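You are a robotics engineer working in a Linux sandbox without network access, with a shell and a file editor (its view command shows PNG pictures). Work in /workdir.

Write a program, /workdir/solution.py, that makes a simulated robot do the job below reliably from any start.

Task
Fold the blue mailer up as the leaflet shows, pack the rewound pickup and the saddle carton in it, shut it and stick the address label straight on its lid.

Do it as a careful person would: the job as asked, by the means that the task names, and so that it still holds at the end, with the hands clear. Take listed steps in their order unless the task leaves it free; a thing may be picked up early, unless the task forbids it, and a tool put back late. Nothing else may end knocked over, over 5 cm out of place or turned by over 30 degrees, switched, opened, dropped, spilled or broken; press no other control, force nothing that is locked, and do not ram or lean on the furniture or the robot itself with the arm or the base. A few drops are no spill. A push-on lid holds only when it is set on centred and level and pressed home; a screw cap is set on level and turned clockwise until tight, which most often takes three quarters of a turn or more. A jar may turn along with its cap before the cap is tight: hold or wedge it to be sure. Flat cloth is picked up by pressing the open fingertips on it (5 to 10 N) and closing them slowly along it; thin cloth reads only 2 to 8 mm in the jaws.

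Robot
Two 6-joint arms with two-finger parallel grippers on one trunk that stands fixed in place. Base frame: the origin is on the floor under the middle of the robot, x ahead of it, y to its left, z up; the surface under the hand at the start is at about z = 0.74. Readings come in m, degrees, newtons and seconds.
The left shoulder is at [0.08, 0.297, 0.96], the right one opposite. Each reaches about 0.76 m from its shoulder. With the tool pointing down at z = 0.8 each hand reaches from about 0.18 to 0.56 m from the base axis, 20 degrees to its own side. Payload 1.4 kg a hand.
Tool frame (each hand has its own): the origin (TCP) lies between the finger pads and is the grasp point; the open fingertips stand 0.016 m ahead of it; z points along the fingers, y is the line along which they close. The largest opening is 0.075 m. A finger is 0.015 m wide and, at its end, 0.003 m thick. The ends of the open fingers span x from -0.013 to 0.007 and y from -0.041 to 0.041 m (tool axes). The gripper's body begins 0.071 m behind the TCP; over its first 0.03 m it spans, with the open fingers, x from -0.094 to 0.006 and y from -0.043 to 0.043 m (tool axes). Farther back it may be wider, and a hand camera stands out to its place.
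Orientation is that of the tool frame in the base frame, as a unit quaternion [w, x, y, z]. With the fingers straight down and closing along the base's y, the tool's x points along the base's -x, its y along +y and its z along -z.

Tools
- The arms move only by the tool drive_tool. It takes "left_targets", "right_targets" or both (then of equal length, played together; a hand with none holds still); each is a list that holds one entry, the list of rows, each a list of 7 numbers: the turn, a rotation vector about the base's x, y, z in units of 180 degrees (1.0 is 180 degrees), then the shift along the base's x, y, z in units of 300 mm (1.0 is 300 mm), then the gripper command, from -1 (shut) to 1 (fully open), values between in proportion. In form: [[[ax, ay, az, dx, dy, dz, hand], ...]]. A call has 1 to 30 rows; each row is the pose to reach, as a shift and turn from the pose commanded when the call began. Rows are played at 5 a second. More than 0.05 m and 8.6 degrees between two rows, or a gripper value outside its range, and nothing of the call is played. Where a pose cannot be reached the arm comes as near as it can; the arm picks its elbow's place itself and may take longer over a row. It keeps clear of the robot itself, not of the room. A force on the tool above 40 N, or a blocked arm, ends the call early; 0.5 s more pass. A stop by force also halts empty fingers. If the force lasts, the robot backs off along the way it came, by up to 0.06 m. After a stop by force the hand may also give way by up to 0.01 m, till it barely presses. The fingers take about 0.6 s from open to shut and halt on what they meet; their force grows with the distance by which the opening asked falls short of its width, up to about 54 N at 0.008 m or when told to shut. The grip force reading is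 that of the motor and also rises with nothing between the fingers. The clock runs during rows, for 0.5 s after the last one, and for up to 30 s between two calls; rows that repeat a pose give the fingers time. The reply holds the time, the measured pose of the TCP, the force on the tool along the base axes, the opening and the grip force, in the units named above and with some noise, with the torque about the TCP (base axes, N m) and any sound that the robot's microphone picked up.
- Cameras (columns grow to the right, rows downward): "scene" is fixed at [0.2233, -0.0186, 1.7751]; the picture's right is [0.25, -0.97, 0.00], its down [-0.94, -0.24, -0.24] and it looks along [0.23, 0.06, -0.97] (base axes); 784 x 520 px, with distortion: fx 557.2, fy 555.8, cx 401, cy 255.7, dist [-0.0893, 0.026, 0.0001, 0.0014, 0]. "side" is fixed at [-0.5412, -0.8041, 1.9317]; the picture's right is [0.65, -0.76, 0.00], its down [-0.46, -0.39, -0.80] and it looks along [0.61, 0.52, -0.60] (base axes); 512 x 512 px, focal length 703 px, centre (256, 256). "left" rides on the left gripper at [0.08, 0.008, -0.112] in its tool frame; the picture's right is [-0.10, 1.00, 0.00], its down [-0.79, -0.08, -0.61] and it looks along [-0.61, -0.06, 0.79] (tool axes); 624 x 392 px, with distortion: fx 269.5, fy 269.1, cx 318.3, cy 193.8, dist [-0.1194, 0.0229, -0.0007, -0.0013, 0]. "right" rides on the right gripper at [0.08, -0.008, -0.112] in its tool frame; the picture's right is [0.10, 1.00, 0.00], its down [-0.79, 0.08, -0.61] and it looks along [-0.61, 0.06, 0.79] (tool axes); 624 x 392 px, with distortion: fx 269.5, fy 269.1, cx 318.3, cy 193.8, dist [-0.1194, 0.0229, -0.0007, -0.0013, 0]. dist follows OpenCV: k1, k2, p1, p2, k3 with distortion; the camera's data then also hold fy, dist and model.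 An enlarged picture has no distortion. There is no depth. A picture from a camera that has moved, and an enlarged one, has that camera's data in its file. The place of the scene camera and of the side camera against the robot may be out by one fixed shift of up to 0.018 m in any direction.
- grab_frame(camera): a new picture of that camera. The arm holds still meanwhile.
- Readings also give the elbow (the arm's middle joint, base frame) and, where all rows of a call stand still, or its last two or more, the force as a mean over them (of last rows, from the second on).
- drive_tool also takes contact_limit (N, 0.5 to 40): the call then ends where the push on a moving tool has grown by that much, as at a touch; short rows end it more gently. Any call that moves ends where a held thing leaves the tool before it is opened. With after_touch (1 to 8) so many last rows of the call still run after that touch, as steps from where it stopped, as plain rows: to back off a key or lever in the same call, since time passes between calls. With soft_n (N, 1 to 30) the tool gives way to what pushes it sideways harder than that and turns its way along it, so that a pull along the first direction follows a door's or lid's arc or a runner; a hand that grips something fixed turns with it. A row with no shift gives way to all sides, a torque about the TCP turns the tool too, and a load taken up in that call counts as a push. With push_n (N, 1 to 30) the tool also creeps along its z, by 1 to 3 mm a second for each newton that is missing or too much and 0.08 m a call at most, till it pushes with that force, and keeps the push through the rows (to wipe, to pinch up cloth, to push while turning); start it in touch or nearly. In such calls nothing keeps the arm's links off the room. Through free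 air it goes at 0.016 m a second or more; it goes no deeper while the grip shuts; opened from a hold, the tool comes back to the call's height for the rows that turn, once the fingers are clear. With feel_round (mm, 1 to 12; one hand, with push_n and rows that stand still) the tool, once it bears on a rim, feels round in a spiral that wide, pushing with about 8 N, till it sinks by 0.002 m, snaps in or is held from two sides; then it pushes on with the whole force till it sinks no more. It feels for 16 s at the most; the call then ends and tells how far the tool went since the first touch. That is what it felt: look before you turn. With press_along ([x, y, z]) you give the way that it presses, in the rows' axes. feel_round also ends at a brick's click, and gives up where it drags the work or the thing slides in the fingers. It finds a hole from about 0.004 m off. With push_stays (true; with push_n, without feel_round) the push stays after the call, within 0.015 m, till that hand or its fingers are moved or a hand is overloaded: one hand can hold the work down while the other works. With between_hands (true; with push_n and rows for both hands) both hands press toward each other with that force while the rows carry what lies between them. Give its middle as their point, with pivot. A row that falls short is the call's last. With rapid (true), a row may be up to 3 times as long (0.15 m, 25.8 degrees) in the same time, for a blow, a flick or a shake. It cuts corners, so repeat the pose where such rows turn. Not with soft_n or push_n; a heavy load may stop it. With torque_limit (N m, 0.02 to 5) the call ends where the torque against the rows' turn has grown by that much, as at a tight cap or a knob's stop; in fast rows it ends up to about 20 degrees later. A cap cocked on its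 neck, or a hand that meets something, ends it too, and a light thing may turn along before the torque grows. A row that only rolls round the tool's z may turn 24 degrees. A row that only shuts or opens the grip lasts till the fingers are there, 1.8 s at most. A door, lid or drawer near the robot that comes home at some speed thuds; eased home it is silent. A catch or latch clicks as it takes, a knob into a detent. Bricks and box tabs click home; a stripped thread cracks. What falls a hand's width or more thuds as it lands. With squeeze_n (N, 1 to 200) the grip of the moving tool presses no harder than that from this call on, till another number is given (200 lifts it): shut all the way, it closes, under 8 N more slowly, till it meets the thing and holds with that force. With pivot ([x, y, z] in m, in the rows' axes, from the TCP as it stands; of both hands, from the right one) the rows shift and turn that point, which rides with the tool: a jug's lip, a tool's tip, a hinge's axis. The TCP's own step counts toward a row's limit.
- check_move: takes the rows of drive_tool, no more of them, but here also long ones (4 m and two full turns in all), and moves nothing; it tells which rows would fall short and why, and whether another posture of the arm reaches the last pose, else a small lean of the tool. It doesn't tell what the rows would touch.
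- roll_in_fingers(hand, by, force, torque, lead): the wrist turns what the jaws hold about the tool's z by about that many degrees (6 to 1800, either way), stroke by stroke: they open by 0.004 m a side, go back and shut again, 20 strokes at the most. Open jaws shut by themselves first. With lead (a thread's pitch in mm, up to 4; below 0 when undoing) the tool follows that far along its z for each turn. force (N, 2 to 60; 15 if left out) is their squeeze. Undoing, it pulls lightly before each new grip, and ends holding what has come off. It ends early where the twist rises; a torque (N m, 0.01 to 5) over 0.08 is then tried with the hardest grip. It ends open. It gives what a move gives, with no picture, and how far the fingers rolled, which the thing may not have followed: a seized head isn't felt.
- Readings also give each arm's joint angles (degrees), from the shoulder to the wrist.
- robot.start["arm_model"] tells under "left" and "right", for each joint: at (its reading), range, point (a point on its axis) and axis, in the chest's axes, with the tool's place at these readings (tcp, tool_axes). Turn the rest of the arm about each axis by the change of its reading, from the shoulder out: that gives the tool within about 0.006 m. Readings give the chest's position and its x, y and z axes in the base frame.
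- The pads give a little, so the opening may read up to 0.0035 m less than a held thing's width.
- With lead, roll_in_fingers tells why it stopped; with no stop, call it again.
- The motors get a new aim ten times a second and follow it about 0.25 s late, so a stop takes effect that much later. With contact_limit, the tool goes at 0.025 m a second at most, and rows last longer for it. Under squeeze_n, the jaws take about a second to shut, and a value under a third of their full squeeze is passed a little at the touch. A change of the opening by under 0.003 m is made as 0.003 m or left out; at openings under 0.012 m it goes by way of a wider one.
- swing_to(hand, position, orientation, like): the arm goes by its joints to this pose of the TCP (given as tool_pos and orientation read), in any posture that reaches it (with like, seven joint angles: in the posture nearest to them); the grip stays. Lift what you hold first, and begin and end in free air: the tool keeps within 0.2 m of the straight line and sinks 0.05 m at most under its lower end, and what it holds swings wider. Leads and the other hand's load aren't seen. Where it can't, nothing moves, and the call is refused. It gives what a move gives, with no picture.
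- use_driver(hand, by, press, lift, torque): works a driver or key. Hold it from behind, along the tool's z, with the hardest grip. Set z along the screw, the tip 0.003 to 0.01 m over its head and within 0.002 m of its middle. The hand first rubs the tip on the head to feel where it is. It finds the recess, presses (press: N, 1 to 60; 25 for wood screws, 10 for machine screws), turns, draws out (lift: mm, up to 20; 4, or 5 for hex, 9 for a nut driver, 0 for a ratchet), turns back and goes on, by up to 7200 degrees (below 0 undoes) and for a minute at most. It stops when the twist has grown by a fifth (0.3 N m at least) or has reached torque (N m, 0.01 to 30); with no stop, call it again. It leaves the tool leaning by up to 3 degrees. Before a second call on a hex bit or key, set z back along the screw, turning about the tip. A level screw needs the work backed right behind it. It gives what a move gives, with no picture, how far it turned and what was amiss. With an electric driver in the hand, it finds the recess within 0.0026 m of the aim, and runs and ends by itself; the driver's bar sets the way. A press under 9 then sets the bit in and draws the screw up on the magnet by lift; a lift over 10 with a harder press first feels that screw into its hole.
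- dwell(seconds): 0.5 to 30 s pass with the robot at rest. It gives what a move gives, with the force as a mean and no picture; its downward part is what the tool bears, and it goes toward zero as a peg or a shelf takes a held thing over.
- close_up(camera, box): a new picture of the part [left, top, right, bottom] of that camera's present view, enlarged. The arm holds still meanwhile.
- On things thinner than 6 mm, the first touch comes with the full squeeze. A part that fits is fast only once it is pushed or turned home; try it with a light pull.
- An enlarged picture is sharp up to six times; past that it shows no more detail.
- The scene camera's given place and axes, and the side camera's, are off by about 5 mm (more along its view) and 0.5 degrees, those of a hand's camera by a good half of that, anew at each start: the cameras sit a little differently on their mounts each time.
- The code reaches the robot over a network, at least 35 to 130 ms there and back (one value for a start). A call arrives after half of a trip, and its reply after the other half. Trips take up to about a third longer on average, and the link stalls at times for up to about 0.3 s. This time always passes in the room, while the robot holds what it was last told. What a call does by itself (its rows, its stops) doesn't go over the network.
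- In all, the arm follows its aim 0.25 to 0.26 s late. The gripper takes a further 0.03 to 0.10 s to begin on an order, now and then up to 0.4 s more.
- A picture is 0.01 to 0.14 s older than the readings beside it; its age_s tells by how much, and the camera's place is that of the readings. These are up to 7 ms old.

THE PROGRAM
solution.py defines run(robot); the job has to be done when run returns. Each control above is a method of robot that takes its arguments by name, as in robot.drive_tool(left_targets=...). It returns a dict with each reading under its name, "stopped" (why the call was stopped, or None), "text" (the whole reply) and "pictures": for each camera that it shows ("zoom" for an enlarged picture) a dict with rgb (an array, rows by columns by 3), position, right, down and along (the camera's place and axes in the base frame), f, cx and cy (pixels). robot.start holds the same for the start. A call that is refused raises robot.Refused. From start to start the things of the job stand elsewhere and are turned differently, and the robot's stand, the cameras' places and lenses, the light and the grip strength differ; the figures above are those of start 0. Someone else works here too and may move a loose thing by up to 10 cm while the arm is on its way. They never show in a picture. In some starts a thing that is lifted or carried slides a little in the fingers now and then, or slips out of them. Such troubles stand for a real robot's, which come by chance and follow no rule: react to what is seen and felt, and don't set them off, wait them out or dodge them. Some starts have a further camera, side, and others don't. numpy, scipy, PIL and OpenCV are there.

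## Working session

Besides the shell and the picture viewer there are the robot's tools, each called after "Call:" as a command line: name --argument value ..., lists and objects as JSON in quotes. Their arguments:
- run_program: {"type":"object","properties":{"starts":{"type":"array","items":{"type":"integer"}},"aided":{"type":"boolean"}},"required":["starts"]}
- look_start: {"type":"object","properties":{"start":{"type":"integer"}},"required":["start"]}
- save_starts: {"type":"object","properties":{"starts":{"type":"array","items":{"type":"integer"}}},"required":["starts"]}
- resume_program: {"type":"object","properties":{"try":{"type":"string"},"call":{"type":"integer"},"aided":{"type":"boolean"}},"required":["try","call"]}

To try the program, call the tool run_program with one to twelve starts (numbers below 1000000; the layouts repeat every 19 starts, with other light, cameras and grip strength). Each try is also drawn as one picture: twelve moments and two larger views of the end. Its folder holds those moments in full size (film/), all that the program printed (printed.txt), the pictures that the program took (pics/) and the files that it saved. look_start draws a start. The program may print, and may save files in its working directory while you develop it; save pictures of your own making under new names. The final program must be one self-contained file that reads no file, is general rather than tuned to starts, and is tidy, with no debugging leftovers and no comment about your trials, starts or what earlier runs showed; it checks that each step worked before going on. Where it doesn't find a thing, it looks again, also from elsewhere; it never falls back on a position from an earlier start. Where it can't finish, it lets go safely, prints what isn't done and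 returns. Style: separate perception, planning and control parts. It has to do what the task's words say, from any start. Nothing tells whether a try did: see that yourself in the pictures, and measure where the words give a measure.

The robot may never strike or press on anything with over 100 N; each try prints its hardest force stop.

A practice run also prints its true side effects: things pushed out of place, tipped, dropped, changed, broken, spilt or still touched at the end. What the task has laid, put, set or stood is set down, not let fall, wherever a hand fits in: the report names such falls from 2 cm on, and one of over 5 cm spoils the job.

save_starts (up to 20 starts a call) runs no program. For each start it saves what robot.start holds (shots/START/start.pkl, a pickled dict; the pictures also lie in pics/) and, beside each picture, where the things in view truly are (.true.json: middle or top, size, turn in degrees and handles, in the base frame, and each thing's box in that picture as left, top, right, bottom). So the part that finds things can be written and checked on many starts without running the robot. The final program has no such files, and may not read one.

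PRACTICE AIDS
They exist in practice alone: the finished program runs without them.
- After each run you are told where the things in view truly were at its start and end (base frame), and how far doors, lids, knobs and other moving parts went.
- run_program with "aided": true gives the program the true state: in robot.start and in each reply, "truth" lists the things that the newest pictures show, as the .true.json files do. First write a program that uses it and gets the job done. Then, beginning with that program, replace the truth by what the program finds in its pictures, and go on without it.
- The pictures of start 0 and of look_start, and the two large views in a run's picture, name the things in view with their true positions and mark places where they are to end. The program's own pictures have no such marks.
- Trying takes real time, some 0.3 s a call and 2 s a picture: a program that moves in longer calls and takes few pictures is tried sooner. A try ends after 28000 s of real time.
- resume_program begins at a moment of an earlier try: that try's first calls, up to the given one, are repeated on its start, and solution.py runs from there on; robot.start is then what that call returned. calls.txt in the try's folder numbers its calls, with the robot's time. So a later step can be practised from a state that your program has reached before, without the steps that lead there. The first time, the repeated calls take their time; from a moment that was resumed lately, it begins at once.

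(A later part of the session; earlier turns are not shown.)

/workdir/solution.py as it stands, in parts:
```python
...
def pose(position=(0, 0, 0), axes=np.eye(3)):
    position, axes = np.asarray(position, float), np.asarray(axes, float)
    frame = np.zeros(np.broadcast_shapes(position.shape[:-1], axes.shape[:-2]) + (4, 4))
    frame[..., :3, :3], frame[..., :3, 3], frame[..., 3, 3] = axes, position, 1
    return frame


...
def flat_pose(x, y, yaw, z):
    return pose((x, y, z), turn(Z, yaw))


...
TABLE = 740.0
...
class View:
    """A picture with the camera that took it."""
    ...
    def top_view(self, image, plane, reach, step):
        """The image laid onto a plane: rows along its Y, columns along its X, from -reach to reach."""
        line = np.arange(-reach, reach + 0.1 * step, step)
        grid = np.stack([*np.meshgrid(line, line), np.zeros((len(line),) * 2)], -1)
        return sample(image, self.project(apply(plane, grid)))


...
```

Call:
run_program --starts '[0,1,2,3,4,5,6,7,8,9]' --aided true

```text
start 0: the program ran to its end; ended at 67 s after 34 calls; force stops 0; side effects: none; picture: runs/027_start0/film.png
truly, at the start (base frame, m): blue mailer middle [0.357, 0.103, 0.741], turned -51.0 degrees; rewound pickup middle [0.392, 0.374, 0.748], turned -167.0 degrees; blue mailer inside top [0.36, 0.105, 0.743], turned -51.0 degrees; saddle carton middle [0.595, 0.366, 0.748], turned 119.0 degrees; address label middle [0.498, -0.269, 0.815], turned -68.0 degrees; blue mailer left wall top middle [0.266, 0.215, 0.741], turned to -0.0 degrees (shut 90.0, open 0.0); blue mailer left inner wall middle [0.246, 0.24, 0.741], turned to -0.0 degrees (shut 90.0, open 0.0); blue mailer left outer wall middle [0.286, 0.19, 0.741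], turned to -0.0 degrees (shut 90.0, open 0.0); blue mailer left back ear middle [0.354, 0.232, 0.741], turned to 0.0 degrees (shut 90.0, open 0.0); blue mailer right front ear middle [0.36, -0.027, 0.741], turned to -0.0 degrees (shut 90.0, open 0.0); blue mailer front wall middle [0.295, 0.052, 0.741], turned to 0.0 degrees (shut 90.0, open 0.0); blue mailer left lid wing middle [0.423, 0.276, 0.741], turned to 0.0 degrees (shut 90.0, open 0.0); blue mailer left front ear middle [0.231, 0.132, 0.741], turned to -0.0 degrees (shut 90.0, open 0.0); blue mailer right outer wall middle [0.428, 0.015, 0.741], turned to -0.0 degrees (shut 90.0, open 0.0); blue mailer back wall middle [0.42, 0.153, 0.741], turned to -0.0 degrees (shut 90.0, open 0.0); blue mailer right wall top middle [0.448, -0.01, 0.741], turned to -0.0 degrees (shut 90.0, open 0.0)
truly, at the end (base frame, m): blue mailer middle [0.357, 0.103, 0.741], turned -51.0 degrees; rewound pickup middle [0.392, 0.374, 0.748], turned -167.0 degrees; blue mailer inside top [0.36, 0.105, 0.743], turned -51.0 degrees; saddle carton middle [0.595, 0.366, 0.748], turned 119.0 degrees; address label middle [0.498, -0.269, 0.815], turned -68.0 degrees; machine head middle [0.409, -0.445, 0.763], turned -96.0 degrees; machine head middle [0.41, -0.391, 0.763], turned -86.0 degrees; machine head middle [0.41, -0.495, 0.763], turned -87.0 degrees; machine head middle [0.41, -0.548, 0.763], turned -93.0 degrees; ukulele neck middle [0.31, -0.602, 0.767], turned -90.0 degrees; neck stand middle [0.31, -0.618, 0.748], turned -90.0 degrees; bush nut middle [0.395, -0.625, 0.752], turned -90.0 degrees; blue mailer left lid wing middle [0.423, 0.276, 0.741], turned to 0.0 degrees (shut 90.0, open 0.0); blue mailer left inner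 wall middle [0.246, 0.24, 0.741], turned to -0.0 degrees (shut 90.0, open 0.0); blue mailer left back ear middle [0.354, 0.232, 0.741], turned to 0.0 degrees (shut 90.0, open 0.0); bush washer middle [0.433, -0.625, 0.757], turned -90.0 degrees
truly, parts that move: blue mailer left wall top turns from 90 (shut) to 0 (open) degrees: -0 at the start, -0 to -0 on the way, -0 at the end; blue mailer left inner wall turns from 90 (shut) to 0 (open) degrees: -0 at the start, -0 to -0 on the way, -0 at the end; blue mailer left outer wall turns from 90 (shut) to 0 (open) degrees: -0 at the start, -0 to -0 on the way, -0 at the end; blue mailer left back ear turns from 90 (shut) to 0 (open) degrees: 0 at the start, 0 to 0 on the way, 0 at the end; blue mailer right front ear turns from 90 (shut) to 0 (open) degrees: -0 at the start, -0 to -0 on the way, -0 at the end; blue mailer front wall turns from 90 (shut) to 0 (open) degrees: 0 at the start, 0 to 0 on the way, 0 at the end; blue mailer left lid wing turns from 90 (shut) to 0 (open) degrees: 0 at the start, 0 to 0 on the way, 0 at the end; blue mailer left front ear turns from 90 (shut) to 0 (open) degrees: -0 at the start, -0 to -0 on the way, -0 at the end
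skip
skip
skip
skip
cal [0.3, 0.3, 0.9, 0.4, 0.5, 0.8, 0.7, 0.9, 0.4, 0.4, 0.6, 0.6, 0.4]
left [ 2.4 -0.8 -0.3 -4.9 -1.5 -0.8] [-0.5 -2.1  2.8 -0.1 -0.  -0. ]
right [-2.6 -0.3  0.1  2.2  3.1  3.8] [ 3.3 -0.4  1.7  0.2 -0.  -0.1]
[12.1 -6.1 24.1  0.1  1.1  3.4] [368.4  85.1] -54.32525556699959 truth [-21.2   1.2] 3.3252555669995827
CHECKPOINT cal call 34

start 1: the program ran to its end; ended at 68 s after 34 calls; force stops 0; side effects: none; picture: runs/027_start1/film.png
truly, at the start (base frame, m): blue mailer middle [0.305, -0.059, 0.741], turned -92.0 degrees; rewound pickup middle [0.241, 0.216, 0.748], turned -56.0 degrees; blue mailer inside top [0.309, -0.059, 0.743], turned -92.0 degrees; saddle carton middle [0.501, 0.115, 0.748], turned 38.0 degrees; address label middle [0.454, -0.279, 0.815], turned -86.0 degrees; blue mailer right back ear middle [0.38, -0.164, 0.741], turned to 0.0 degrees (shut 90.0, open 0.0); blue mailer left inner wall middle [0.312, 0.117, 0.741], turned to -0.0 degrees (shut 90.0, open 0.0); blue mailer left wall top middle [0.311, 0.086, 0.741], turned to -0.0 degrees (shut 90.0, open 0.0); blue mailer left outer wall middle [0.309, 0.053, 0.741], turned to -0.0 degrees (shut 90.0, open 0.0); blue mailer right outer wall middle [0.3, -0.171, 0.741], turned to -0.0 degrees (shut 90.0, open 0.0); blue mailer right wall top middle [0.299, -0.204, 0.741], turned to -0.0 degrees (shut 90.0, open 0.0); blue mailer right inner wall middle [0.298, -0.235, 0.741], turned to -0.0 degrees (shut 90.0, open 0.0); blue mailer left front ear middle [0.23, 0.046, 0.741], turned to -0.0 degrees (shut 90.0, open 0.0); blue mailer left back ear middle [0.388, 0.04, 0.741], turned to 0.0 degrees (shut 90.0, open 0.0); blue mailer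 right lid wing middle [0.461, -0.158, 0.741], turned to 0.0 degrees (shut 90.0, open 0.0); blue mailer back wall middle [0.385, -0.062, 0.741], turned to -0.0 degrees (shut 90.0, open 0.0)
truly, at the end (base frame, m): blue mailer middle [0.305, -0.059, 0.741], turned -92.0 degrees; rewound pickup middle [0.241, 0.216, 0.748], turned -56.0 degrees; blue mailer inside top [0.309, -0.059, 0.743], turned -92.0 degrees; saddle carton middle [0.501, 0.115, 0.748], turned 38.0 degrees; address label middle [0.454, -0.279, 0.815], turned -86.0 degrees; machine head middle [0.309, -0.541, 0.763], turned -86.0 degrees; machine head middle [0.309, -0.595, 0.763], turned -96.0 degrees; blue mailer right inner wall middle [0.298, -0.235, 0.741], turned to -0.0 degrees (shut 90.0, open 0.0); machine head middle [0.309, -0.645, 0.763], turned -87.0 degrees; label feeder middle [0.497, -0.276, 0.777], turned -86.0 degrees; blue mailer right wall top middle [0.299, -0.204, 0.741], turned to -0.0 degrees (shut 90.0, open 0.0); blue mailer right outer wall middle [0.3, -0.171, 0.741], turned to -0.0 degrees (shut 90.0, open 0.0); machine head middle [0.309, -0.699, 0.763], turned -93.0 degrees; blue mailer right back ear middle [0.38, -0.164, 0.741], turned to 0.0 degrees (shut 90.0, open 0.0); blue mailer right front ear middle [0.222, -0.158, 0.741], turned to -0.0 degrees (shut 90.0, open 0.0); blue mailer right lid wing middle [0.461, -0.158, 0.741], turned to 0.0 degrees (shut 90.0, open 0.0)
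truly, parts that move: blue mailer right back ear turns from 90 (shut) to 0 (open) degrees: 0 at the start, 0 to 0 on the way, 0 at the end; blue mailer left inner wall turns from 90 (shut) to 0 (open) degrees: -0 at the start, -0 to -0 on the way, -0 at the end; blue mailer left wall top turns from 90 (shut) to 0 (open) degrees: -0 at the start, -0 to -0 on the way, -0 at the end; blue mailer left outer wall turns from 90 (shut) to 0 (open) degrees: -0 at the start, -0 to -0 on the way, -0 at the end; blue mailer right outer wall turns from 90 (shut) to 0 (open) degrees: -0 at the start, -0 to -0 on the way, -0 at the end; blue mailer right wall top turns from 90 (shut) to 0 (open) degrees: -0 at the start, -0 to -0 on the way, -0 at the end; blue mailer right inner wall turns from 90 (shut) to 0 (open) degrees: -0 at the start, -0 to -0 on the way, -0 at the end; blue mailer left front ear turns from 90 (shut) to 0 (open) degrees: -0 at the start, -0 to -0 on the way, -0 at the end
skip
skip
skip
skip
cal [0.3, 0.3, 0.5, 0.4, 0.4, 0.6, 0.5, 1.0, 1.2, 0.7, 0.6, 1.0, 0.7]
left [ 1.6 -1.   0.2 -4.1  0.4 -1.5] [-1.7 -1.   0.2 -0.3  0.1  0.1]
right [-1.1 -1.   0.9 -1.5  1.3  2.1] [-1.9 -2.1  1.3 -0.3  0.1 -0.1]
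[4.8 1.  9.1 0.  0.4 0.9] [311.2 -64.4] -93.69292506551278 truth [-5.  -6.6] 1.692925065512778
CHECKPOINT cal call 34

start 2: the program ran to its end; ended at 67 s after 35 calls; force stops 0; side effects: none; picture: runs/027_start2/film.png
truly, at the start (base frame, m): blue mailer middle [0.294, 0.069, 0.741], turned -58.0 degrees; rewound pickup middle [0.482, 0.354, 0.748], turned -13.0 degrees; blue mailer inside top [0.297, 0.071, 0.743], turned -58.0 degrees; saddle carton middle [0.517, 0.279, 0.748], turned 140.0 degrees; address label middle [0.398, -0.275, 0.815], turned -72.0 degrees; blue mailer right front ear middle [0.281, -0.06, 0.741], turned to -0.0 degrees (shut 90.0, open 0.0); blue mailer left lid wing middle [0.381, 0.232, 0.741], turned to 0.0 degrees (shut 90.0, open 0.0); blue mailer front wall middle [0.226, 0.026, 0.741], turned to 0.0 degrees (shut 90.0, open 0.0); blue mailer right outer wall middle [0.353, -0.027, 0.741], turned to -0.0 degrees (shut 90.0, open 0.0); blue mailer left back ear middle [0.307, 0.197, 0.741], turned to 0.0 degrees (shut 90.0, open 0.0); blue mailer right wall top middle [0.371, -0.054, 0.741], turned to -0.0 degrees (shut 90.0, open 0.0); blue mailer right inner wall middle [0.387, -0.081, 0.741], turned to -0.0 degrees (shut 90.0, open 0.0); blue mailer lid middle [0.43, 0.153, 0.741], turned to -0.0 degrees (shut 90.0, open 0.0); blue mailer left wall top middle [0.218, 0.192, 0.741], turned to -0.0 degrees (shut 90.0, open 0.0); blue mailer left inner wall middle [0.201, 0.219, 0.741], turned to -0.0 degrees (shut 90.0, open 0.0); blue mailer left outer wall middle [0.235, 0.164, 0.741], turned to -0.0 degrees (shut 90.0, open 0.0)
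truly, at the end (base frame, m): blue mailer middle [0.294, 0.069, 0.741], turned -58.0 degrees; rewound pickup middle [0.482, 0.354, 0.748], turned -13.0 degrees; blue mailer inside top [0.297, 0.071, 0.743], turned -58.0 degrees; saddle carton middle [0.517, 0.279, 0.748], turned 140.0 degrees; address label middle [0.398, -0.275, 0.815], turned -72.0 degrees; machine head middle [0.36, -0.441, 0.763], turned -86.0 degrees; machine head middle [0.359, -0.495, 0.763], turned -96.0 degrees; machine head middle [0.36, -0.545, 0.763], turned -87.0 degrees; machine head middle [0.36, -0.598, 0.763], turned -93.0 degrees; label feeder middle [0.439, -0.262, 0.777], turned -72.0 degrees; ukulele neck middle [0.26, -0.652, 0.767], turned -90.0 degrees; blue mailer left lid wing middle [0.381, 0.232, 0.741], turned to 0.0 degrees (shut 90.0, open 0.0); blue mailer left back ear middle [0.307, 0.197, 0.741], turned to 0.0 degrees (shut 90.0, open 0.0); blue mailer left inner wall middle [0.201, 0.219, 0.741], turned to -0.0 degrees (shut 90.0, open 0.0); neck stand middle [0.26, -0.668, 0.748], turned -90.0 degrees; bush nut middle [0.345, -0.675, 0.752], turned -90.0 degrees
truly, parts that move: blue mailer right front ear turns from 90 (shut) to 0 (open) degrees: -0 at the start, -0 to -0 on the way, -0 at the end; blue mailer left lid wing turns from 90 (shut) to 0 (open) degrees: 0 at the start, 0 to 0 on the way, 0 at the end; blue mailer front wall turns from 90 (shut) to 0 (open) degrees: 0 at the start, 0 to 0 on the way, 0 at the end; blue mailer right outer wall turns from 90 (shut) to 0 (open) degrees: -0 at the start, -0 to -0 on the way, -0 at the end; blue mailer left back ear turns from 90 (shut) to 0 (open) degrees: 0 at the start, 0 to 0 on the way, 0 at the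 end; blue mailer right wall top turns from 90 (shut) to 0 (open) degrees: -0 at the start, -0 to -0 on the way, -0 at the end; blue mailer right inner wall turns from 90 (shut) to 0 (open) degrees: -0 at the start, -0 to -0 on the way, -0 at the end; blue mailer lid turns from 90 (shut) to 0 (open) degrees: -0 at the start, -0 to -0 on the way, -0 at the end
skip
skip
skip
skip
cal [0.3, 0.5, 0.6, 1.2, 1.4, 0.6, 0.6, 1.8, 1.2, 0.4, 0.3, 0.5, 0.4]
left [-1.3 -0.3  1.1  3.6  2.  -3. ] [ 2.   1.1 -1.5  0.2 -0.1  0.2]
right [ 2.7 -0.5  0.2 -1.   0.8  0.2] [ -0.3  -1.  -10.7   0.1  -0.2  -0.1]
[-2.4 12.  10.8 -0.2 -0.1 -1.6] [278.3  78.9] -56.30848370998636 truth [16.9  7.6] -1.6915162900136413
CHECKPOINT cal call 35

start 3: the program ran to its end; ended at 64 s after 34 calls; force stops 0; side effects: none; picture: runs/027_start3/film.png
truly, at the start (base frame, m): blue mailer middle [0.355, -0.138, 0.741], turned -66.0 degrees; rewound pickup middle [0.29, 0.15, 0.748], turned 126.0 degrees; blue mailer inside top [0.358, -0.136, 0.743], turned -66.0 degrees; saddle carton middle [0.476, 0.147, 0.748], turned 41.0 degrees; address label middle [0.341, -0.446, 0.815], turned -94.0 degrees; blue mailer right front ear middle [0.325, -0.263, 0.741], turned to -0.0 degrees (shut 90.0, open 0.0); blue mailer front wall middle [0.282, -0.171, 0.741], turned to 0.0 degrees (shut 90.0, open 0.0); blue mailer right outer wall middle [0.401, -0.24, 0.741], turned to -0.0 degrees (shut 90.0, open 0.0); blue mailer right wall top middle [0.414, -0.27, 0.741], turned to -0.0 degrees (shut 90.0, open 0.0); blue mailer right inner wall middle [0.427, -0.298, 0.741], turned to -0.0 degrees (shut 90.0, open 0.0); label feeder middle [0.383, -0.45, 0.777], turned -94.0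 degrees; blue mailer right back ear middle [0.469, -0.198, 0.741], turned to 0.0 degrees (shut 90.0, open 0.0); blue mailer left front ear middle [0.241, -0.077, 0.741], turned to -0.0 degrees (shut 90.0, open 0.0); blue mailer back wall middle [0.428, -0.104, 0.741], turned to -0.0 degrees (shut 90.0, open 0.0); blue mailer left outer wall middle [0.309, -0.035, 0.741], turned to -0.0 degrees (shut 90.0, open 0.0); blue mailer left wall top middle [0.295, -0.006, 0.741], turned to -0.0 degrees (shut 90.0, open 0.0)
truly, at the end (base frame, m): blue mailer middle [0.355, -0.138, 0.741], turned -66.0 degrees; rewound pickup middle [0.29, 0.15, 0.748], turned 126.0 degrees; blue mailer inside top [0.358, -0.136, 0.743], turned -66.0 degrees; saddle carton middle [0.476, 0.147, 0.748], turned 41.0 degrees; address label middle [0.341, -0.446, 0.815], turned -94.0 degrees; label feeder middle [0.383, -0.45, 0.777], turned -94.0 degrees; machine head middle [0.359, -0.591, 0.763], turned -86.0 degrees; blue mailer right front ear middle [0.325, -0.263, 0.741], turned to -0.0 degrees (shut 90.0, open 0.0); blue mailer right inner wall middle [0.427, -0.298, 0.741], turned to -0.0 degrees (shut 90.0, open 0.0); blue mailer right wall top middle [0.414, -0.27, 0.741], turned to -0.0 degrees (shut 90.0, open 0.0); machine head middle [0.359, -0.645, 0.763], turned -96.0 degrees; blue mailer right outer wall middle [0.401, -0.24, 0.741], turned to -0.0 degrees (shut 90.0, open 0.0); machine head middle [0.359, -0.695, 0.763], turned -87.0 degrees; blue mailer front wall middle [0.282, -0.171, 0.741], turned to 0.0 degrees (shut 90.0, open 0.0); blue mailer right back ear middle [0.469, -0.198, 0.741], turned to 0.0 degrees (shut 90.0, open 0.0); machine head middle [0.359,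 -0.749, 0.763], turned -93.0 degrees
truly, parts that move: blue mailer right front ear turns from 90 (shut) to 0 (open) degrees: -0 at the start, -0 to -0 on the way, -0 at the end; blue mailer front wall turns from 90 (shut) to 0 (open) degrees: 0 at the start, 0 to 0 on the way, 0 at the end; blue mailer right outer wall turns from 90 (shut) to 0 (open) degrees: -0 at the start, -0 to -0 on the way, -0 at the end; blue mailer right wall top turns from 90 (shut) to 0 (open) degrees: -0 at the start, -0 to -0 on the way, -0 at the end; blue mailer right inner wall turns from 90 (shut) to 0 (open) degrees: -0 at the start, -0 to -0 on the way, -0 at the end; blue mailer right back ear turns from 90 (shut) to 0 (open) degrees: 0 at the start, 0 to 0 on the way, 0 at the end; blue mailer left front ear turns from 90 (shut) to 0 (open) degrees: -0 at the start, -0 to -0 on the way, -0 at the end; blue mailer back wall turns from 90 (shut) to 0 (open) degrees: -0 at the start, -0 to -0 on the way, -0 at the end
skip
skip
skip
skip
cal [0.3, 0.4, 0.6, 1.0, 0.5, 0.5, 0.3, 0.5, 0.7, 0.6, 0.6, 1.0, 0.5]
left [ 0.9  0.1 -1.3 -1.   2.  -5. ] [ 0.2  1.2 -0.1  0.1  0.2 -0. ]
right [ 1.4 -0.8  0.4 -2.   3.5  0.3] [-0.6  2.8 -1.4 -0.1  0.   0.3]
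[-2.6  1.6  8.  -0.1 -0.3  0.2] [ 358.9 -138.9] -65.55534406956372 truth [-2.4 -3.2] -0.4446559304362978
CHECKPOINT cal call 34

start 4: the program ran to its end; ended at 70 s after 36 calls; force stops 0; side effects: none; picture: runs/027_start4/film.png
truly, at the start (base frame, m): blue mailer middle [0.249, -0.065, 0.741], turned -64.0 degrees; rewound pickup middle [0.239, 0.236, 0.748], turned -141.0 degrees; blue mailer inside top [0.253, -0.063, 0.743], turned -64.0 degrees; saddle carton middle [0.41, 0.232, 0.748], turned 154.0 degrees; address label middle [0.377, -0.342, 0.815], turned -82.0 degrees; blue mailer left lid wing middle [0.351, 0.089, 0.741], turned to 0.0 degrees (shut 90.0, open 0.0); blue mailer left back ear middle [0.275, 0.062, 0.741], turned to 0.0 degrees (shut 90.0, open 0.0); blue mailer lid middle [0.392, 0.005, 0.741], turned to -0.0 degrees (shut 90.0, open 0.0); blue mailer back wall middle [0.321, -0.029, 0.741], turned to -0.0 degrees (shut 90.0, open 0.0); blue mailer left outer wall middle [0.199, 0.036, 0.741], turned to -0.0 degrees (shut 90.0, open 0.0); blue mailer left wall top middle [0.185, 0.065, 0.741], turned to -0.0 degrees (shut 90.0, open 0.0); blue mailer left inner wall middle [0.171, 0.093, 0.741], turned to -0.0 degrees (shut 90.0, open 0.0); blue mailer tuck flap middle [0.46, 0.039, 0.741], turned to -0.0 degrees (shut 90.0, open 0.0); blue mailer right outer wall middle [0.299, -0.166, 0.741], turned to -0.0 degrees (shut 90.0, open 0.0); blue mailer front wall middle [0.177, -0.101, 0.741], turned to 0.0 degrees (shut 90.0, open 0.0); blue mailer right front ear middle [0.223, -0.192, 0.741], turned to -0.0 degrees (shut 90.0, open 0.0)
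truly, at the end (base frame, m): blue mailer middle [0.249, -0.065, 0.741], turned -64.0 degrees; rewound pickup middle [0.239, 0.236, 0.748], turned -141.0 degrees; blue mailer inside top [0.253, -0.063, 0.743], turned -64.0 degrees; saddle carton middle [0.41, 0.232, 0.748], turned 154.0 degrees; address label middle [0.377, -0.342, 0.815], turned -82.0 degrees; machine head middle [0.309, -0.491, 0.763], turned -86.0 degrees; label feeder middle [0.42, -0.335, 0.777], turned -82.0 degrees; machine head middle [0.309, -0.545, 0.763], turned -96.0 degrees; machine head middle [0.309, -0.595, 0.763], turned -87.0 degrees; blue mailer right inner wall middle [0.327, -0.223, 0.741], turned to -0.0 degrees (shut 90.0, open 0.0); machine head middle [0.309, -0.649, 0.763], turned -93.0 degrees; blue mailer right wall top middle [0.313, -0.195, 0.741], turned to -0.0 degrees (shut 90.0, open 0.0); blue mailer right front ear middle [0.223, -0.192, 0.741], turned to -0.0 degrees (shut 90.0, open 0.0); blue mailer right outer wall middle [0.299, -0.166, 0.741], turned to -0.0 degrees (shut 90.0, open 0.0); ukulele neck middle [0.21, -0.702, 0.767], turned -90.0 degrees; bush washer middle [0.333, -0.725, 0.757], turned -90.0 degrees
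truly, parts that move: blue mailer left lid wing turns from 90 (shut) to 0 (open) degrees: 0 at the start, 0 to 0 on the way, 0 at the end; blue mailer left back ear turns from 90 (shut) to 0 (open) degrees: 0 at the start, 0 to 0 on the way, 0 at the end; blue mailer lid turns from 90 (shut) to 0 (open) degrees: -0 at the start, -0 to -0 on the way, -0 at the end; blue mailer back wall turns from 90 (shut) to 0 (open) degrees: -0 at the start, -0 to -0 on the way, -0 at the end; blue mailer left outer wall turns from 90 (shut) to 0 (open) degrees: -0 at the start, -0 to -0 on the way, -0 at the end; blue mailer left wall top turns from 90 (shut) to 0 (open) degrees: -0 at the start, -0 to -0 on the way, -0 at the end; blue mailer left inner wall turns from 90 (shut) to 0 (open) degrees: -0 at the start, -0 to -0 on the way, -0 at the end; blue mailer tuck flap turns from 90 (shut) to 0 (open) degrees: -0 at the start, -0 to -0 on the way, -0 at the end
skip
skip
skip
cal [0.3, 0.7, 0.6, 0.4, 0.7, 0.6, 0.8, 0.6, 0.7, 1.2, 0.7, 0.6, 0.9, 0.8]
left [ 0.7 -0.8  0.8  0.9  0.1  0.8] [ 0.1 -0.5  2.3  0.1  0.2 -0.1]
right [-0.3 -0.4  0.8  2.1  0.4  0.6] [-2.6  1.  -1.6 -0.   0.  -0.4]
[-2.7  7.  10.6 -0.1 -0.   0.3] [236.4 -66.3] -64.07588654227771 truth [ 4.3 11.9] 0.07588654227772101
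CHECKPOINT cal call 36

start 5: the program ran to its end; ended at 70 s after 34 calls; force stops 0; side effects: none; picture: runs/027_start5/film.png
truly, at the start (base frame, m): blue mailer middle [0.334, 0.133, 0.741], turned -96.0 degrees; rewound pickup middle [0.461, 0.262, 0.748], turned -91.0 degrees; blue mailer inside top [0.337, 0.133, 0.743], turned -96.0 degrees; saddle carton middle [0.584, 0.284, 0.748], turned -14.0 degrees; address label middle [0.502, -0.212, 0.815], turned -93.0 degrees; blue mailer right inner wall middle [0.315, -0.042, 0.741], turned to -0.0 degrees (shut 90.0, open 0.0); blue mailer right wall top middle [0.318, -0.011, 0.741], turned to -0.0 degrees (shut 90.0, open 0.0); blue mailer right outer wall middle [0.322, 0.021, 0.741], turned to -0.0 degrees (shut 90.0, open 0.0); blue mailer right front ear middle [0.244, 0.04, 0.741], turned to -0.0 degrees (shut 90.0, open 0.0); blue mailer right back ear middle [0.401, 0.023, 0.741], turned to 0.0 degrees (shut 90.0, open 0.0); blue mailer front wall middle [0.254, 0.142, 0.741], turned to 0.0 degrees (shut 90.0, open 0.0); blue mailer left front ear middle [0.266, 0.243, 0.741], turned to -0.0 degrees (shut 90.0, open 0.0); blue mailer left outer wall middle [0.346, 0.245, 0.741], turned to -0.0 degrees (shut 90.0, open 0.0); blue mailer left wall top middle [0.349, 0.277, 0.741], turned to -0.0 degrees (shut 90.0, open 0.0); blue mailer left inner wall middle [0.352, 0.309, 0.741], turned to -0.0 degrees (shut 90.0, open 0.0); blue mailer back wall middle [0.414, 0.125, 0.741], turned to -0.0 degrees (shut 90.0, open 0.0)
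truly, at the end (base frame, m): blue mailer middle [0.334, 0.133, 0.741], turned -96.0 degrees; rewound pickup middle [0.461, 0.262, 0.748], turned -91.0 degrees; blue mailer inside top [0.337, 0.133, 0.743], turned -96.0 degrees; saddle carton middle [0.584, 0.284, 0.748], turned -14.0 degrees; address label middle [0.502, -0.212, 0.815], turned -93.0 degrees; machine head middle [0.36, -0.441, 0.763], turned -86.0 degrees; machine head middle [0.359, -0.495, 0.763], turned -96.0 degrees; machine head middle [0.36, -0.545, 0.763], turned -87.0 degrees; blue mailer left inner wall middle [0.352, 0.309, 0.741], turned to -0.0 degrees (shut 90.0, open 0.0); machine head middle [0.36, -0.598, 0.763], turned -93.0 degrees; blue mailer left wall top middle [0.349, 0.277, 0.741], turned to -0.0 degrees (shut 90.0, open 0.0); blue mailer left front ear middle [0.266, 0.243, 0.741], turned to -0.0 degrees (shut 90.0, open 0.0); blue mailer left outer wall middle [0.346, 0.245, 0.741], turned to -0.0 degrees (shut 90.0, open 0.0); ukulele neck middle [0.26, -0.652, 0.767], turned -90.0 degrees; bush nut middle [0.345, -0.675, 0.752], turned -90.0 degrees; neck stand middle [0.26, -0.668, 0.748], turned -90.0 degrees
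truly, parts that move: blue mailer right inner wall turns from 90 (shut) to 0 (open) degrees: -0 at the start, -0 to -0 on the way, -0 at the end; blue mailer right wall top turns from 90 (shut) to 0 (open) degrees: -0 at the start, -0 to -0 on the way, -0 at the end; blue mailer right outer wall turns from 90 (shut) to 0 (open) degrees: -0 at the start, -0 to -0 on the way, -0 at the end; blue mailer right front ear turns from 90 (shut) to 0 (open) degrees: -0 at the start, -0 to -0 on the way, -0 at the end; blue mailer right back ear turns from 90 (shut) to 0 (open) degrees: 0 at the start, 0 to 0 on the way, 0 at the end; blue mailer front wall turns from 90 (shut) to 0 (open) degrees: 0 at the start, 0 to 0 on the way, 0 at the end; blue mailer left front ear turns from 90 (shut) to 0 (open) degrees: -0 at the start, -0 to -0 on the way, -0 at the end; blue mailer left outer wall turns from 90 (shut) to 0 (open) degrees: -0 at the start, -0 to -0 on the way, -0 at the end
skip
skip
skip
skip
cal [0.3, 0.5, 0.6, 0.8, 1.0, 0.5, 0.4, 0.8, 0.4, 0.7, 0.5, 0.6, 0.6]
left [ 1.7 -1.2  0.6 -3.6 -0.5  3.2] [ 0.4  1.2 -2.1 -0.  -0.1 -0.1]
right [-2.7 -1.4  1.9  0.3 -1.4  0.2] [ 0.  -0.3 -2.8 -0.1  0.1  0.1]
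[ 3.5  7.5  7.8 -0.3  0.3  1.4] [339.7 119.6] -98.00806478340036 truth [-12.5  -7.5] 2.0080647834003558
CHECKPOINT cal call 34

start 6: the program ran to its end; ended at 68 s after 34 calls; force stops 0; side effects: none; picture: runs/027_start6/film.png
truly, at the start (base frame, m): blue mailer middle [0.386, -0.112, 0.741], turned -69.0 degrees; rewound pickup middle [0.363, 0.195, 0.748], turned -5.0 degrees; blue mailer inside top [0.39, -0.11, 0.743], turned -69.0 degrees; saddle carton middle [0.483, 0.137, 0.748], turned -30.0 degrees; address label middle [0.448, -0.36, 0.815], turned -127.0 degrees; blue mailer left inner wall middle [0.323, 0.053, 0.741], turned to -0.0 degrees (shut 90.0, open 0.0); blue mailer right front ear middle [0.349, -0.236, 0.741], turned to -0.0 degrees (shut 90.0, open 0.0); blue mailer left wall top middle [0.334, 0.023, 0.741], turned to -0.0 degrees (shut 90.0, open 0.0); blue mailer left outer wall middle [0.346, -0.007, 0.741], turned to -0.0 degrees (shut 90.0, open 0.0); blue mailer front wall middle [0.311, -0.141, 0.741], turned to 0.0 degrees (shut 90.0, open 0.0); blue mailer right outer wall middle [0.426, -0.217, 0.741], turned to -0.0 degrees (shut 90.0, open 0.0); blue mailer right wall top middle [0.438, -0.247, 0.741], turned to -0.0 degrees (shut 90.0, open 0.0); blue mailer left back ear middle [0.423, 0.012, 0.741], turned to 0.0 degrees (shut 90.0, open 0.0); blue mailer left front ear middle [0.276, -0.045, 0.741], turned to -0.0 degrees (shut 90.0, open 0.0); blue mailer right inner wall middle [0.449, -0.277, 0.741], turned to -0.0 degrees (shut 90.0, open 0.0); blue mailer right back ear middle [0.497, -0.179, 0.741], turned to 0.0 degrees (shut 90.0, open 0.0)
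truly, at the end (base frame, m): blue mailer middle [0.386, -0.112, 0.741], turned -69.0 degrees; rewound pickup middle [0.363, 0.195, 0.748], turned -5.0 degrees; blue mailer inside top [0.39, -0.11, 0.743], turned -69.0 degrees; saddle carton middle [0.483, 0.137, 0.748], turned -30.0 degrees; address label middle [0.448, -0.36, 0.815], turned -127.0 degrees; label feeder middle [0.482, -0.386, 0.777], turned -127.0 degrees; machine head middle [0.409, -0.541, 0.763], turned -86.0 degrees; machine head middle [0.409, -0.595, 0.763], turned -96.0 degrees; blue mailer right front ear middle [0.349, -0.236, 0.741], turned to -0.0 degrees (shut 90.0, open 0.0); blue mailer right inner wall middle [0.449, -0.277, 0.741], turned to -0.0 degrees (shut 90.0, open 0.0); blue mailer right wall top middle [0.438, -0.247, 0.741], turned to -0.0 degrees (shut 90.0, open 0.0); machine head middle [0.409, -0.645, 0.763], turned -87.0 degrees; blue mailer right outer wall middle [0.426, -0.217, 0.741], turned to -0.0 degrees (shut 90.0, open 0.0); machine head middle [0.409, -0.699, 0.763], turned -93.0 degrees; blue mailer front wall middle [0.311, -0.141, 0.741], turned to 0.0 degrees (shut 90.0, open 0.0); ukulele neck middle [0.31, -0.752, 0.767], turned -90.0 degrees
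truly, parts that move: blue mailer left inner wall turns from 90 (shut) to 0 (open) degrees: -0 at the start, -0 to -0 on the way, -0 at the end; blue mailer right front ear turns from 90 (shut) to 0 (open) degrees: -0 at the start, -0 to -0 on the way, -0 at the end; blue mailer left wall top turns from 90 (shut) to 0 (open) degrees: -0 at the start, -0 to -0 on the way, -0 at the end; blue mailer left outer wall turns from 90 (shut) to 0 (open) degrees: -0 at the start, -0 to -0 on the way, -0 at the end; blue mailer front wall turns from 90 (shut) to 0 (open) degrees: 0 at the start, 0 to 0 on the way, 0 at the end; blue mailer right outer wall turns from 90 (shut) to 0 (open) degrees: -0 at the start, -0 to -0 on the way, -0 at the end; blue mailer right wall top turns from 90 (shut) to 0 (open) degrees: -0 at the start, -0 to -0 on the way, -0 at the end; blue mailer left back ear turns from 90 (shut) to 0 (open) degrees: 0 at the start, 0 to 0 on the way, 0 at the end
skip
skip
skip
skip
cal [0.3, 0.5, 0.6, 0.7, 0.5, 0.5, 0.6, 0.6, 0.3, 0.6, 0.5, 0.7, 0.8]
left [ 0.8 -0.8  0.5 -1.2  0.6 -1.5] [ 0.9 -0.8 -2.8 -0.2  0.   0. ]
right [-0.  -1.1  1.  -0.3  1.5  2.4] [ 1.4 -0.5  2.9 -0.1  0.1  0. ]
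[ 3.7  2.7 15.8 -0.1  0.2  0.7] [ 382.9 -114.4] -69.3107731942545 truth [-1.2  3.8] 0.31077319425449396
CHECKPOINT cal call 34

start 7: the program ran to its end; ended at 71 s after 40 calls; force stops 0; side effects: none; picture: runs/027_start7/film.png
truly, at the start (base frame, m): blue mailer middle [0.234, -0.015, 0.741], turned -70.0 degrees; rewound pickup middle [0.356, 0.325, 0.748], turned 11.0 degrees; blue mailer inside top [0.237, -0.014, 0.743], turned -70.0 degrees; saddle carton middle [0.481, 0.313, 0.748], turned -137.0 degrees; address label middle [0.423, -0.294, 0.815], turned -74.0 degrees; blue mailer right outer wall middle [0.272, -0.121, 0.741], turned to -0.0 degrees (shut 90.0, open 0.0); blue mailer right back ear middle [0.343, -0.085, 0.741], turned to 0.0 degrees (shut 90.0, open 0.0); blue mailer back wall middle [0.31, 0.012, 0.741], turned to -0.0 degrees (shut 90.0, open 0.0); blue mailer right wall top middle [0.283, -0.152, 0.741], turned to -0.0 degrees (shut 90.0, open 0.0); blue mailer right front ear middle [0.194, -0.139, 0.741], turned to -0.0 degrees (shut 90.0, open 0.0); blue mailer front wall middle [0.158, -0.043, 0.741], turned to 0.0 degrees (shut 90.0, open 0.0); blue mailer right inner wall middle [0.294, -0.181, 0.741], turned to -0.0 degrees (shut 90.0, open 0.0); blue mailer left back ear middle [0.273, 0.108, 0.741], turned to 0.0 degrees (shut 90.0, open 0.0); blue mailer left lid wing middle [0.352, 0.127, 0.741], turned to 0.0 degrees (shut 90.0, open 0.0); blue mailer right lid wing middle [0.416, -0.048, 0.741], turned to 0.0 degrees (shut 90.0, open 0.0); blue mailer lid middle [0.384, 0.039, 0.741], turned to -0.0 degrees (shut 90.0, open 0.0)
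truly, at the end (base frame, m): blue mailer middle [0.234, -0.015, 0.741], turned -70.0 degrees; rewound pickup middle [0.356, 0.325, 0.748], turned 11.0 degrees; blue mailer inside top [0.237, -0.014, 0.743], turned -70.0 degrees; saddle carton middle [0.481, 0.313, 0.748], turned -137.0 degrees; address label middle [0.423, -0.294, 0.815], turned -74.0 degrees; machine head middle [0.31, -0.441, 0.763], turned -86.0 degrees; machine head middle [0.309, -0.495, 0.763], turned -96.0 degrees; machine head middle [0.31, -0.545, 0.763], turned -87.0 degrees; machine head middle [0.31, -0.598, 0.763], turned -93.0 degrees; label feeder middle [0.464, -0.282, 0.777], turned -74.0 degrees; ukulele neck middle [0.21, -0.652, 0.767], turned -90.0 degrees; bush washer middle [0.333, -0.675, 0.757], turned -90.0 degrees; bush nut middle [0.295, -0.675, 0.752], turned -90.0 degrees; blue mailer right inner wall middle [0.294, -0.181, 0.741], turned to -0.0 degrees (shut 90.0, open 0.0); neck stand middle [0.21, -0.668, 0.748], turned -90.0 degrees; blue mailer right wall top middle [0.283, -0.152, 0.741], turned to -0.0 degrees (shut 90.0, open 0.0)
truly, parts that move: blue mailer right outer wall turns from 90 (shut) to 0 (open) degrees: -0 at the start, -0 to -0 on the way, -0 at the end; blue mailer right back ear turns from 90 (shut) to 0 (open) degrees: 0 at the start, 0 to 0 on the way, 0 at the end; blue mailer back wall turns from 90 (shut) to 0 (open) degrees: -0 at the start, -0 to -0 on the way, -0 at the end; blue mailer right wall top turns from 90 (shut) to 0 (open) degrees: -0 at the start, -0 to -0 on the way, -0 at the end; blue mailer right front ear turns from 90 (shut) to 0 (open) degrees: -0 at the start, -0 to -0 on the way, -0 at the end; blue mailer front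 wall turns from 90 (shut) to 0 (open) degrees: 0 at the start, 0 to 0 on the way, 0 at the end; blue mailer right inner wall turns from 90 (shut) to 0 (open) degrees: -0 at the start, -0 to -0 on the way, -0 at the end; blue mailer left back ear turns from 90 (shut) to 0 (open) degrees: 0 at the start, 0 to 0 on the way, 0 at the end
skip
cal [0.3, 0.5, 0.7, 0.9, 0.8, 0.8, 0.6, 0.9, 0.5, 0.8, 0.8, 1.2, 0.8, 0.9, 1.2, 1.1]
left [ 2.2 -0.7  0.4 -1.5  2.8 -1.9] [-1.7  0.3 -1.1  0.2 -0.2  0. ]
right [-0.9 -0.3  0.6  0.5 -0.4 -4. ] [ 1.4 -1.2 -0.4  0.1  0.  -0. ]
[ 2.9  5.6 14.  -0.1  0.1  0.8] [229.2 -17.6] -70.98921269652027 truth [-0.9  5.3] 0.9892126965202668
CHECKPOINT cal call 40

start 8: the program ran to its end; ended at 68 s after 34 calls; force stops 0; side effects: none; picture: runs/027_start8/film.png
truly, at the start (base frame, m): blue mailer middle [0.258, -0.054, 0.741], turned -79.0 degrees; rewound pickup middle [0.235, 0.252, 0.748], turned 64.0 degrees; blue mailer inside top [0.262, -0.054, 0.743], turned -79.0 degrees; saddle carton middle [0.401, 0.166, 0.748], turned -123.0 degrees; address label middle [0.431, -0.236, 0.815], turned -83.0 degrees; blue mailer right back ear middle [0.355, -0.14, 0.741], turned to 0.0 degrees (shut 90.0, open 0.0); blue mailer right outer wall middle [0.28, -0.165, 0.741], turned to -0.0 degrees (shut 90.0, open 0.0); blue mailer back wall middle [0.338, -0.039, 0.741], turned to -0.0 degrees (shut 90.0, open 0.0); blue mailer right wall top middle [0.286, -0.197, 0.741], turned to -0.0 degrees (shut 90.0, open 0.0); blue mailer left back ear middle [0.317, 0.061, 0.741], turned to 0.0 degrees (shut 90.0, open 0.0); blue mailer left inner wall middle [0.225, 0.119, 0.741], turned to -0.0 degrees (shut 90.0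, open 0.0); blue mailer left wall top middle [0.231, 0.088, 0.741], turned to -0.0 degrees (shut 90.0, open 0.0); blue mailer right lid wing middle [0.433, -0.116, 0.741], turned to 0.0 degrees (shut 90.0, open 0.0); blue mailer right inner wall middle [0.292, -0.228, 0.741], turned to -0.0 degrees (shut 90.0, open 0.0); blue mailer right front ear middle [0.2, -0.17, 0.741], turned to -0.0 degrees (shut 90.0, open 0.0); blue mailer left outer wall middle [0.237, 0.056, 0.741], turned to -0.0 degrees (shut 90.0, open 0.0)
truly, at the end (base frame, m): blue mailer middle [0.258, -0.054, 0.741], turned -79.0 degrees; rewound pickup middle [0.235, 0.252, 0.748], turned 64.0 degrees; blue mailer inside top [0.262, -0.054, 0.743], turned -79.0 degrees; saddle carton middle [0.401, 0.166, 0.748], turned -123.0 degrees; address label middle [0.431, -0.236, 0.815], turned -83.0 degrees; machine head middle [0.31, -0.491, 0.763], turned -86.0 degrees; machine head middle [0.309, -0.545, 0.763], turned -96.0 degrees; machine head middle [0.31, -0.595, 0.763], turned -87.0 degrees; machine head middle [0.31, -0.648, 0.763], turned -93.0 degrees; blue mailer right inner wall middle [0.292, -0.228, 0.741], turned to -0.0 degrees (shut 90.0, open 0.0); label feeder middle [0.473, -0.231, 0.777], turned -83.0 degrees; blue mailer right wall top middle [0.286, -0.197, 0.741], turned to -0.0 degrees (shut 90.0, open 0.0); ukulele neck middle [0.21, -0.702, 0.767], turned -90.0 degrees; blue mailer right outer wall middle [0.28, -0.165, 0.741], turned to -0.0 degrees (shut 90.0, open 0.0); bush washer middle [0.333, -0.725, 0.757], turned -90.0 degrees; bush nut middle [0.295, -0.725, 0.752], turned -90.0 degrees
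truly, parts that move: blue mailer right back ear turns from 90 (shut) to 0 (open) degrees: 0 at the start, 0 to 0 on the way, 0 at the end; blue mailer right outer wall turns from 90 (shut) to 0 (open) degrees: -0 at the start, -0 to -0 on the way, -0 at the end; blue mailer back wall turns from 90 (shut) to 0 (open) degrees: -0 at the start, -0 to -0 on the way, -0 at the end; blue mailer right wall top turns from 90 (shut) to 0 (open) degrees: -0 at the start, -0 to -0 on the way, -0 at the end; blue mailer left back ear turns from 90 (shut) to 0 (open) degrees: 0 at the start, 0 to 0 on the way, 0 at the end; blue mailer left inner wall turns from 90 (shut) to 0 (open) degrees: -0 at the start, -0 to -0 on the way, -0 at the end; blue mailer left wall top turns from 90 (shut) to 0 (open) degrees: -0 at the start, -0 to -0 on the way, -0 at the end; blue mailer right lid wing turns from 90 (shut) to 0 (open) degrees: 0 at the start, 0 to 0 on the way, 0 at the end
skip
skip
skip
skip
cal [0.3, 0.4, 0.3, 0.4, 0.5, 0.5, 0.7, 0.9, 1.4, 0.7, 0.6, 0.9, 0.7]
left [-0.6 -0.2 -0.1 -1.9 -0.5 -3.1] [ 1.4  0.1  1.2 -0.1 -0.1 -0.1]
right [ 0.5 -1.1  1.  -3.6  1.3  3.4] [-1.5 -3.   2.4  0.1  0.2  0. ]
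[-3.6 -5.8 14.6  0.2 -0.2 -0.3] [267.3 -51.2] -79.01479486541362 truth [ 1.  -9.7] 0.01479486541361785
CHECKPOINT cal call 34

start 9: the program ran to its end; ended at 78 s after 42 calls; force stops 0; side effects: none; picture: runs/027_start9/film.png
truly, at the start (base frame, m): blue mailer middle [0.307, 0.011, 0.741], turned -108.0 degrees; rewound pickup middle [0.335, 0.272, 0.748], turned 177.0 degrees; blue mailer inside top [0.311, 0.01, 0.743], turned -108.0 degrees; saddle carton middle [0.468, 0.183, 0.748], turned 98.0 degrees; address label middle [0.476, -0.243, 0.815], turned -107.0 degrees; blue mailer left wall top middle [0.351, 0.149, 0.741], turned to -0.0 degrees (shut 90.0, open 0.0); blue mailer left inner wall middle [0.36, 0.179, 0.741], turned to -0.0 degrees (shut 90.0, open 0.0); blue mailer right back ear middle [0.351, -0.11, 0.741], turned to 0.0 degrees (shut 90.0, open 0.0); blue mailer right outer wall middle [0.273, -0.096, 0.741], turned to -0.0 degrees (shut 90.0, open 0.0); blue mailer left outer wall middle [0.341, 0.118, 0.741], turned to -0.0 degrees (shut 90.0, open 0.0); blue mailer right wall top middle [0.263, -0.127, 0.741], turned to -0.0 degrees (shut 90.0, open 0.0); blue mailer right inner wall middle [0.253, -0.157, 0.741], turned to -0.0 degrees (shut 90.0, open 0.0); blue mailer left back ear middle [0.413, 0.085, 0.741], turned to 0.0 degrees (shut 90.0, open 0.0); blue mailer back wall middle [0.384, -0.013, 0.741], turned to -0.0 degrees (shut 90.0, open 0.0); blue mailer left front ear middle [0.263, 0.133, 0.741], turned to -0.0 degrees (shut 90.0, open 0.0); blue mailer right lid wing middle [0.431, -0.126, 0.741], turned to 0.0 degrees (shut 90.0, open 0.0)
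truly, at the end (base frame, m): blue mailer middle [0.307, 0.011, 0.741], turned -108.0 degrees; rewound pickup middle [0.335, 0.272, 0.748], turned 177.0 degrees; blue mailer inside top [0.311, 0.01, 0.743], turned -108.0 degrees; saddle carton middle [0.468, 0.183, 0.748], turned 98.0 degrees; address label middle [0.476, -0.243, 0.815], turned -107.0 degrees; machine head middle [0.359, -0.491, 0.763], turned -86.0 degrees; machine head middle [0.359, -0.545, 0.763], turned -96.0 degrees; machine head middle [0.359, -0.595, 0.763], turned -87.0 degrees; machine head middle [0.359, -0.649, 0.763], turned -93.0 degrees; label feeder middle [0.517, -0.256, 0.777], turned -107.0 degrees; ukulele neck middle [0.26, -0.702, 0.767], turned -90.0 degrees; blue mailer left inner wall middle [0.36, 0.179, 0.741], turned to -0.0 degrees (shut 90.0, open 0.0); blue mailer right inner wall middle [0.253, -0.157, 0.741], turned to -0.0 degrees (shut 90.0, open 0.0); neck stand middle [0.26, -0.718, 0.748], turned -90.0 degrees; bush nut middle [0.345, -0.725, 0.752], turned -90.0 degrees; blue mailer left wall top middle [0.351, 0.149, 0.741], turned to -0.0 degrees (shut 90.0, open 0.0)
truly, parts that move: blue mailer left wall top turns from 90 (shut) to 0 (open) degrees: -0 at the start, -0 to -0 on the way, -0 at the end; blue mailer left inner wall turns from 90 (shut) to 0 (open) degrees: -0 at the start, -0 to -0 on the way, -0 at the end; blue mailer right back ear turns from 90 (shut) to 0 (open) degrees: 0 at the start, 0 to 0 on the way, 0 at the end; blue mailer right outer wall turns from 90 (shut) to 0 (open) degrees: -0 at the start, -0 to -0 on the way, -0 at the end; blue mailer left outer wall turns from 90 (shut) to 0 (open) degrees: -0 at the start, -0 to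 -0 on the way, -0 at the end; blue mailer right wall top turns from 90 (shut) to 0 (open) degrees: -0 at the start, -0 to -0 on the way, -0 at the end; blue mailer right inner wall turns from 90 (shut) to 0 (open) degrees: -0 at the start, -0 to -0 on the way, -0 at the end; blue mailer left back ear turns from 90 (shut) to 0 (open) degrees: 0 at the start, 0 to 0 on the way, 0 at the end
cal [0.3, 0.7, 0.6, 0.5, 0.4, 0.6, 0.7, 1.0, 0.8, 0.9, 1.0, 0.8, 1.3, 1.1, 0.7, 0.9, 0.7]
left [ 0.7 -1.   0.8 -1.8  1.8  1.5] [-1.2  0.4  4.8  0.1  0.4  0.2]
right [-0.2 -0.5  0.6 -1.3  0.2  1.1] [ 0.4  0.8  0.8 -0.1  0.  -0.3]
[ 3.9 -4.5 17.5  0.1  0.2  0.1] [308.4  11.5] -107.93023919689143 truth [ 0.9 -1.2] -0.06976080310856224
CHECKPOINT cal call 42
```

```bash
cd /workdir
cat > /tmp/a.py <<'EOF'
exec(open('/workdir/solution.py').read())
ims=[]
for n in range(10):
    p,t=pickle.load(open(f'/workdir/runs/027_start{n}/scene.pkl','rb')); v=View(p)
    im=np.nan_to_num(v.top_view(v.rgb.astype(np.float32),flat_pose(480,0,90,TABLE)@pose(axes=np.diag([-1.,-1,1]))@pose(axes=np.diag([1.,-1,1])),570,3)).astype(np.uint8)
    ims.append(im[50:-50])
ims+=[ims[0]*0]*2
cv2.imwrite('/tmp/m.png',np.vstack([np.hstack(ims[i:i+4]) for i in (0,4,8)])[:,:,::-1])
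EOF
python3 /tmp/a.py
```

```text
(no output)
```

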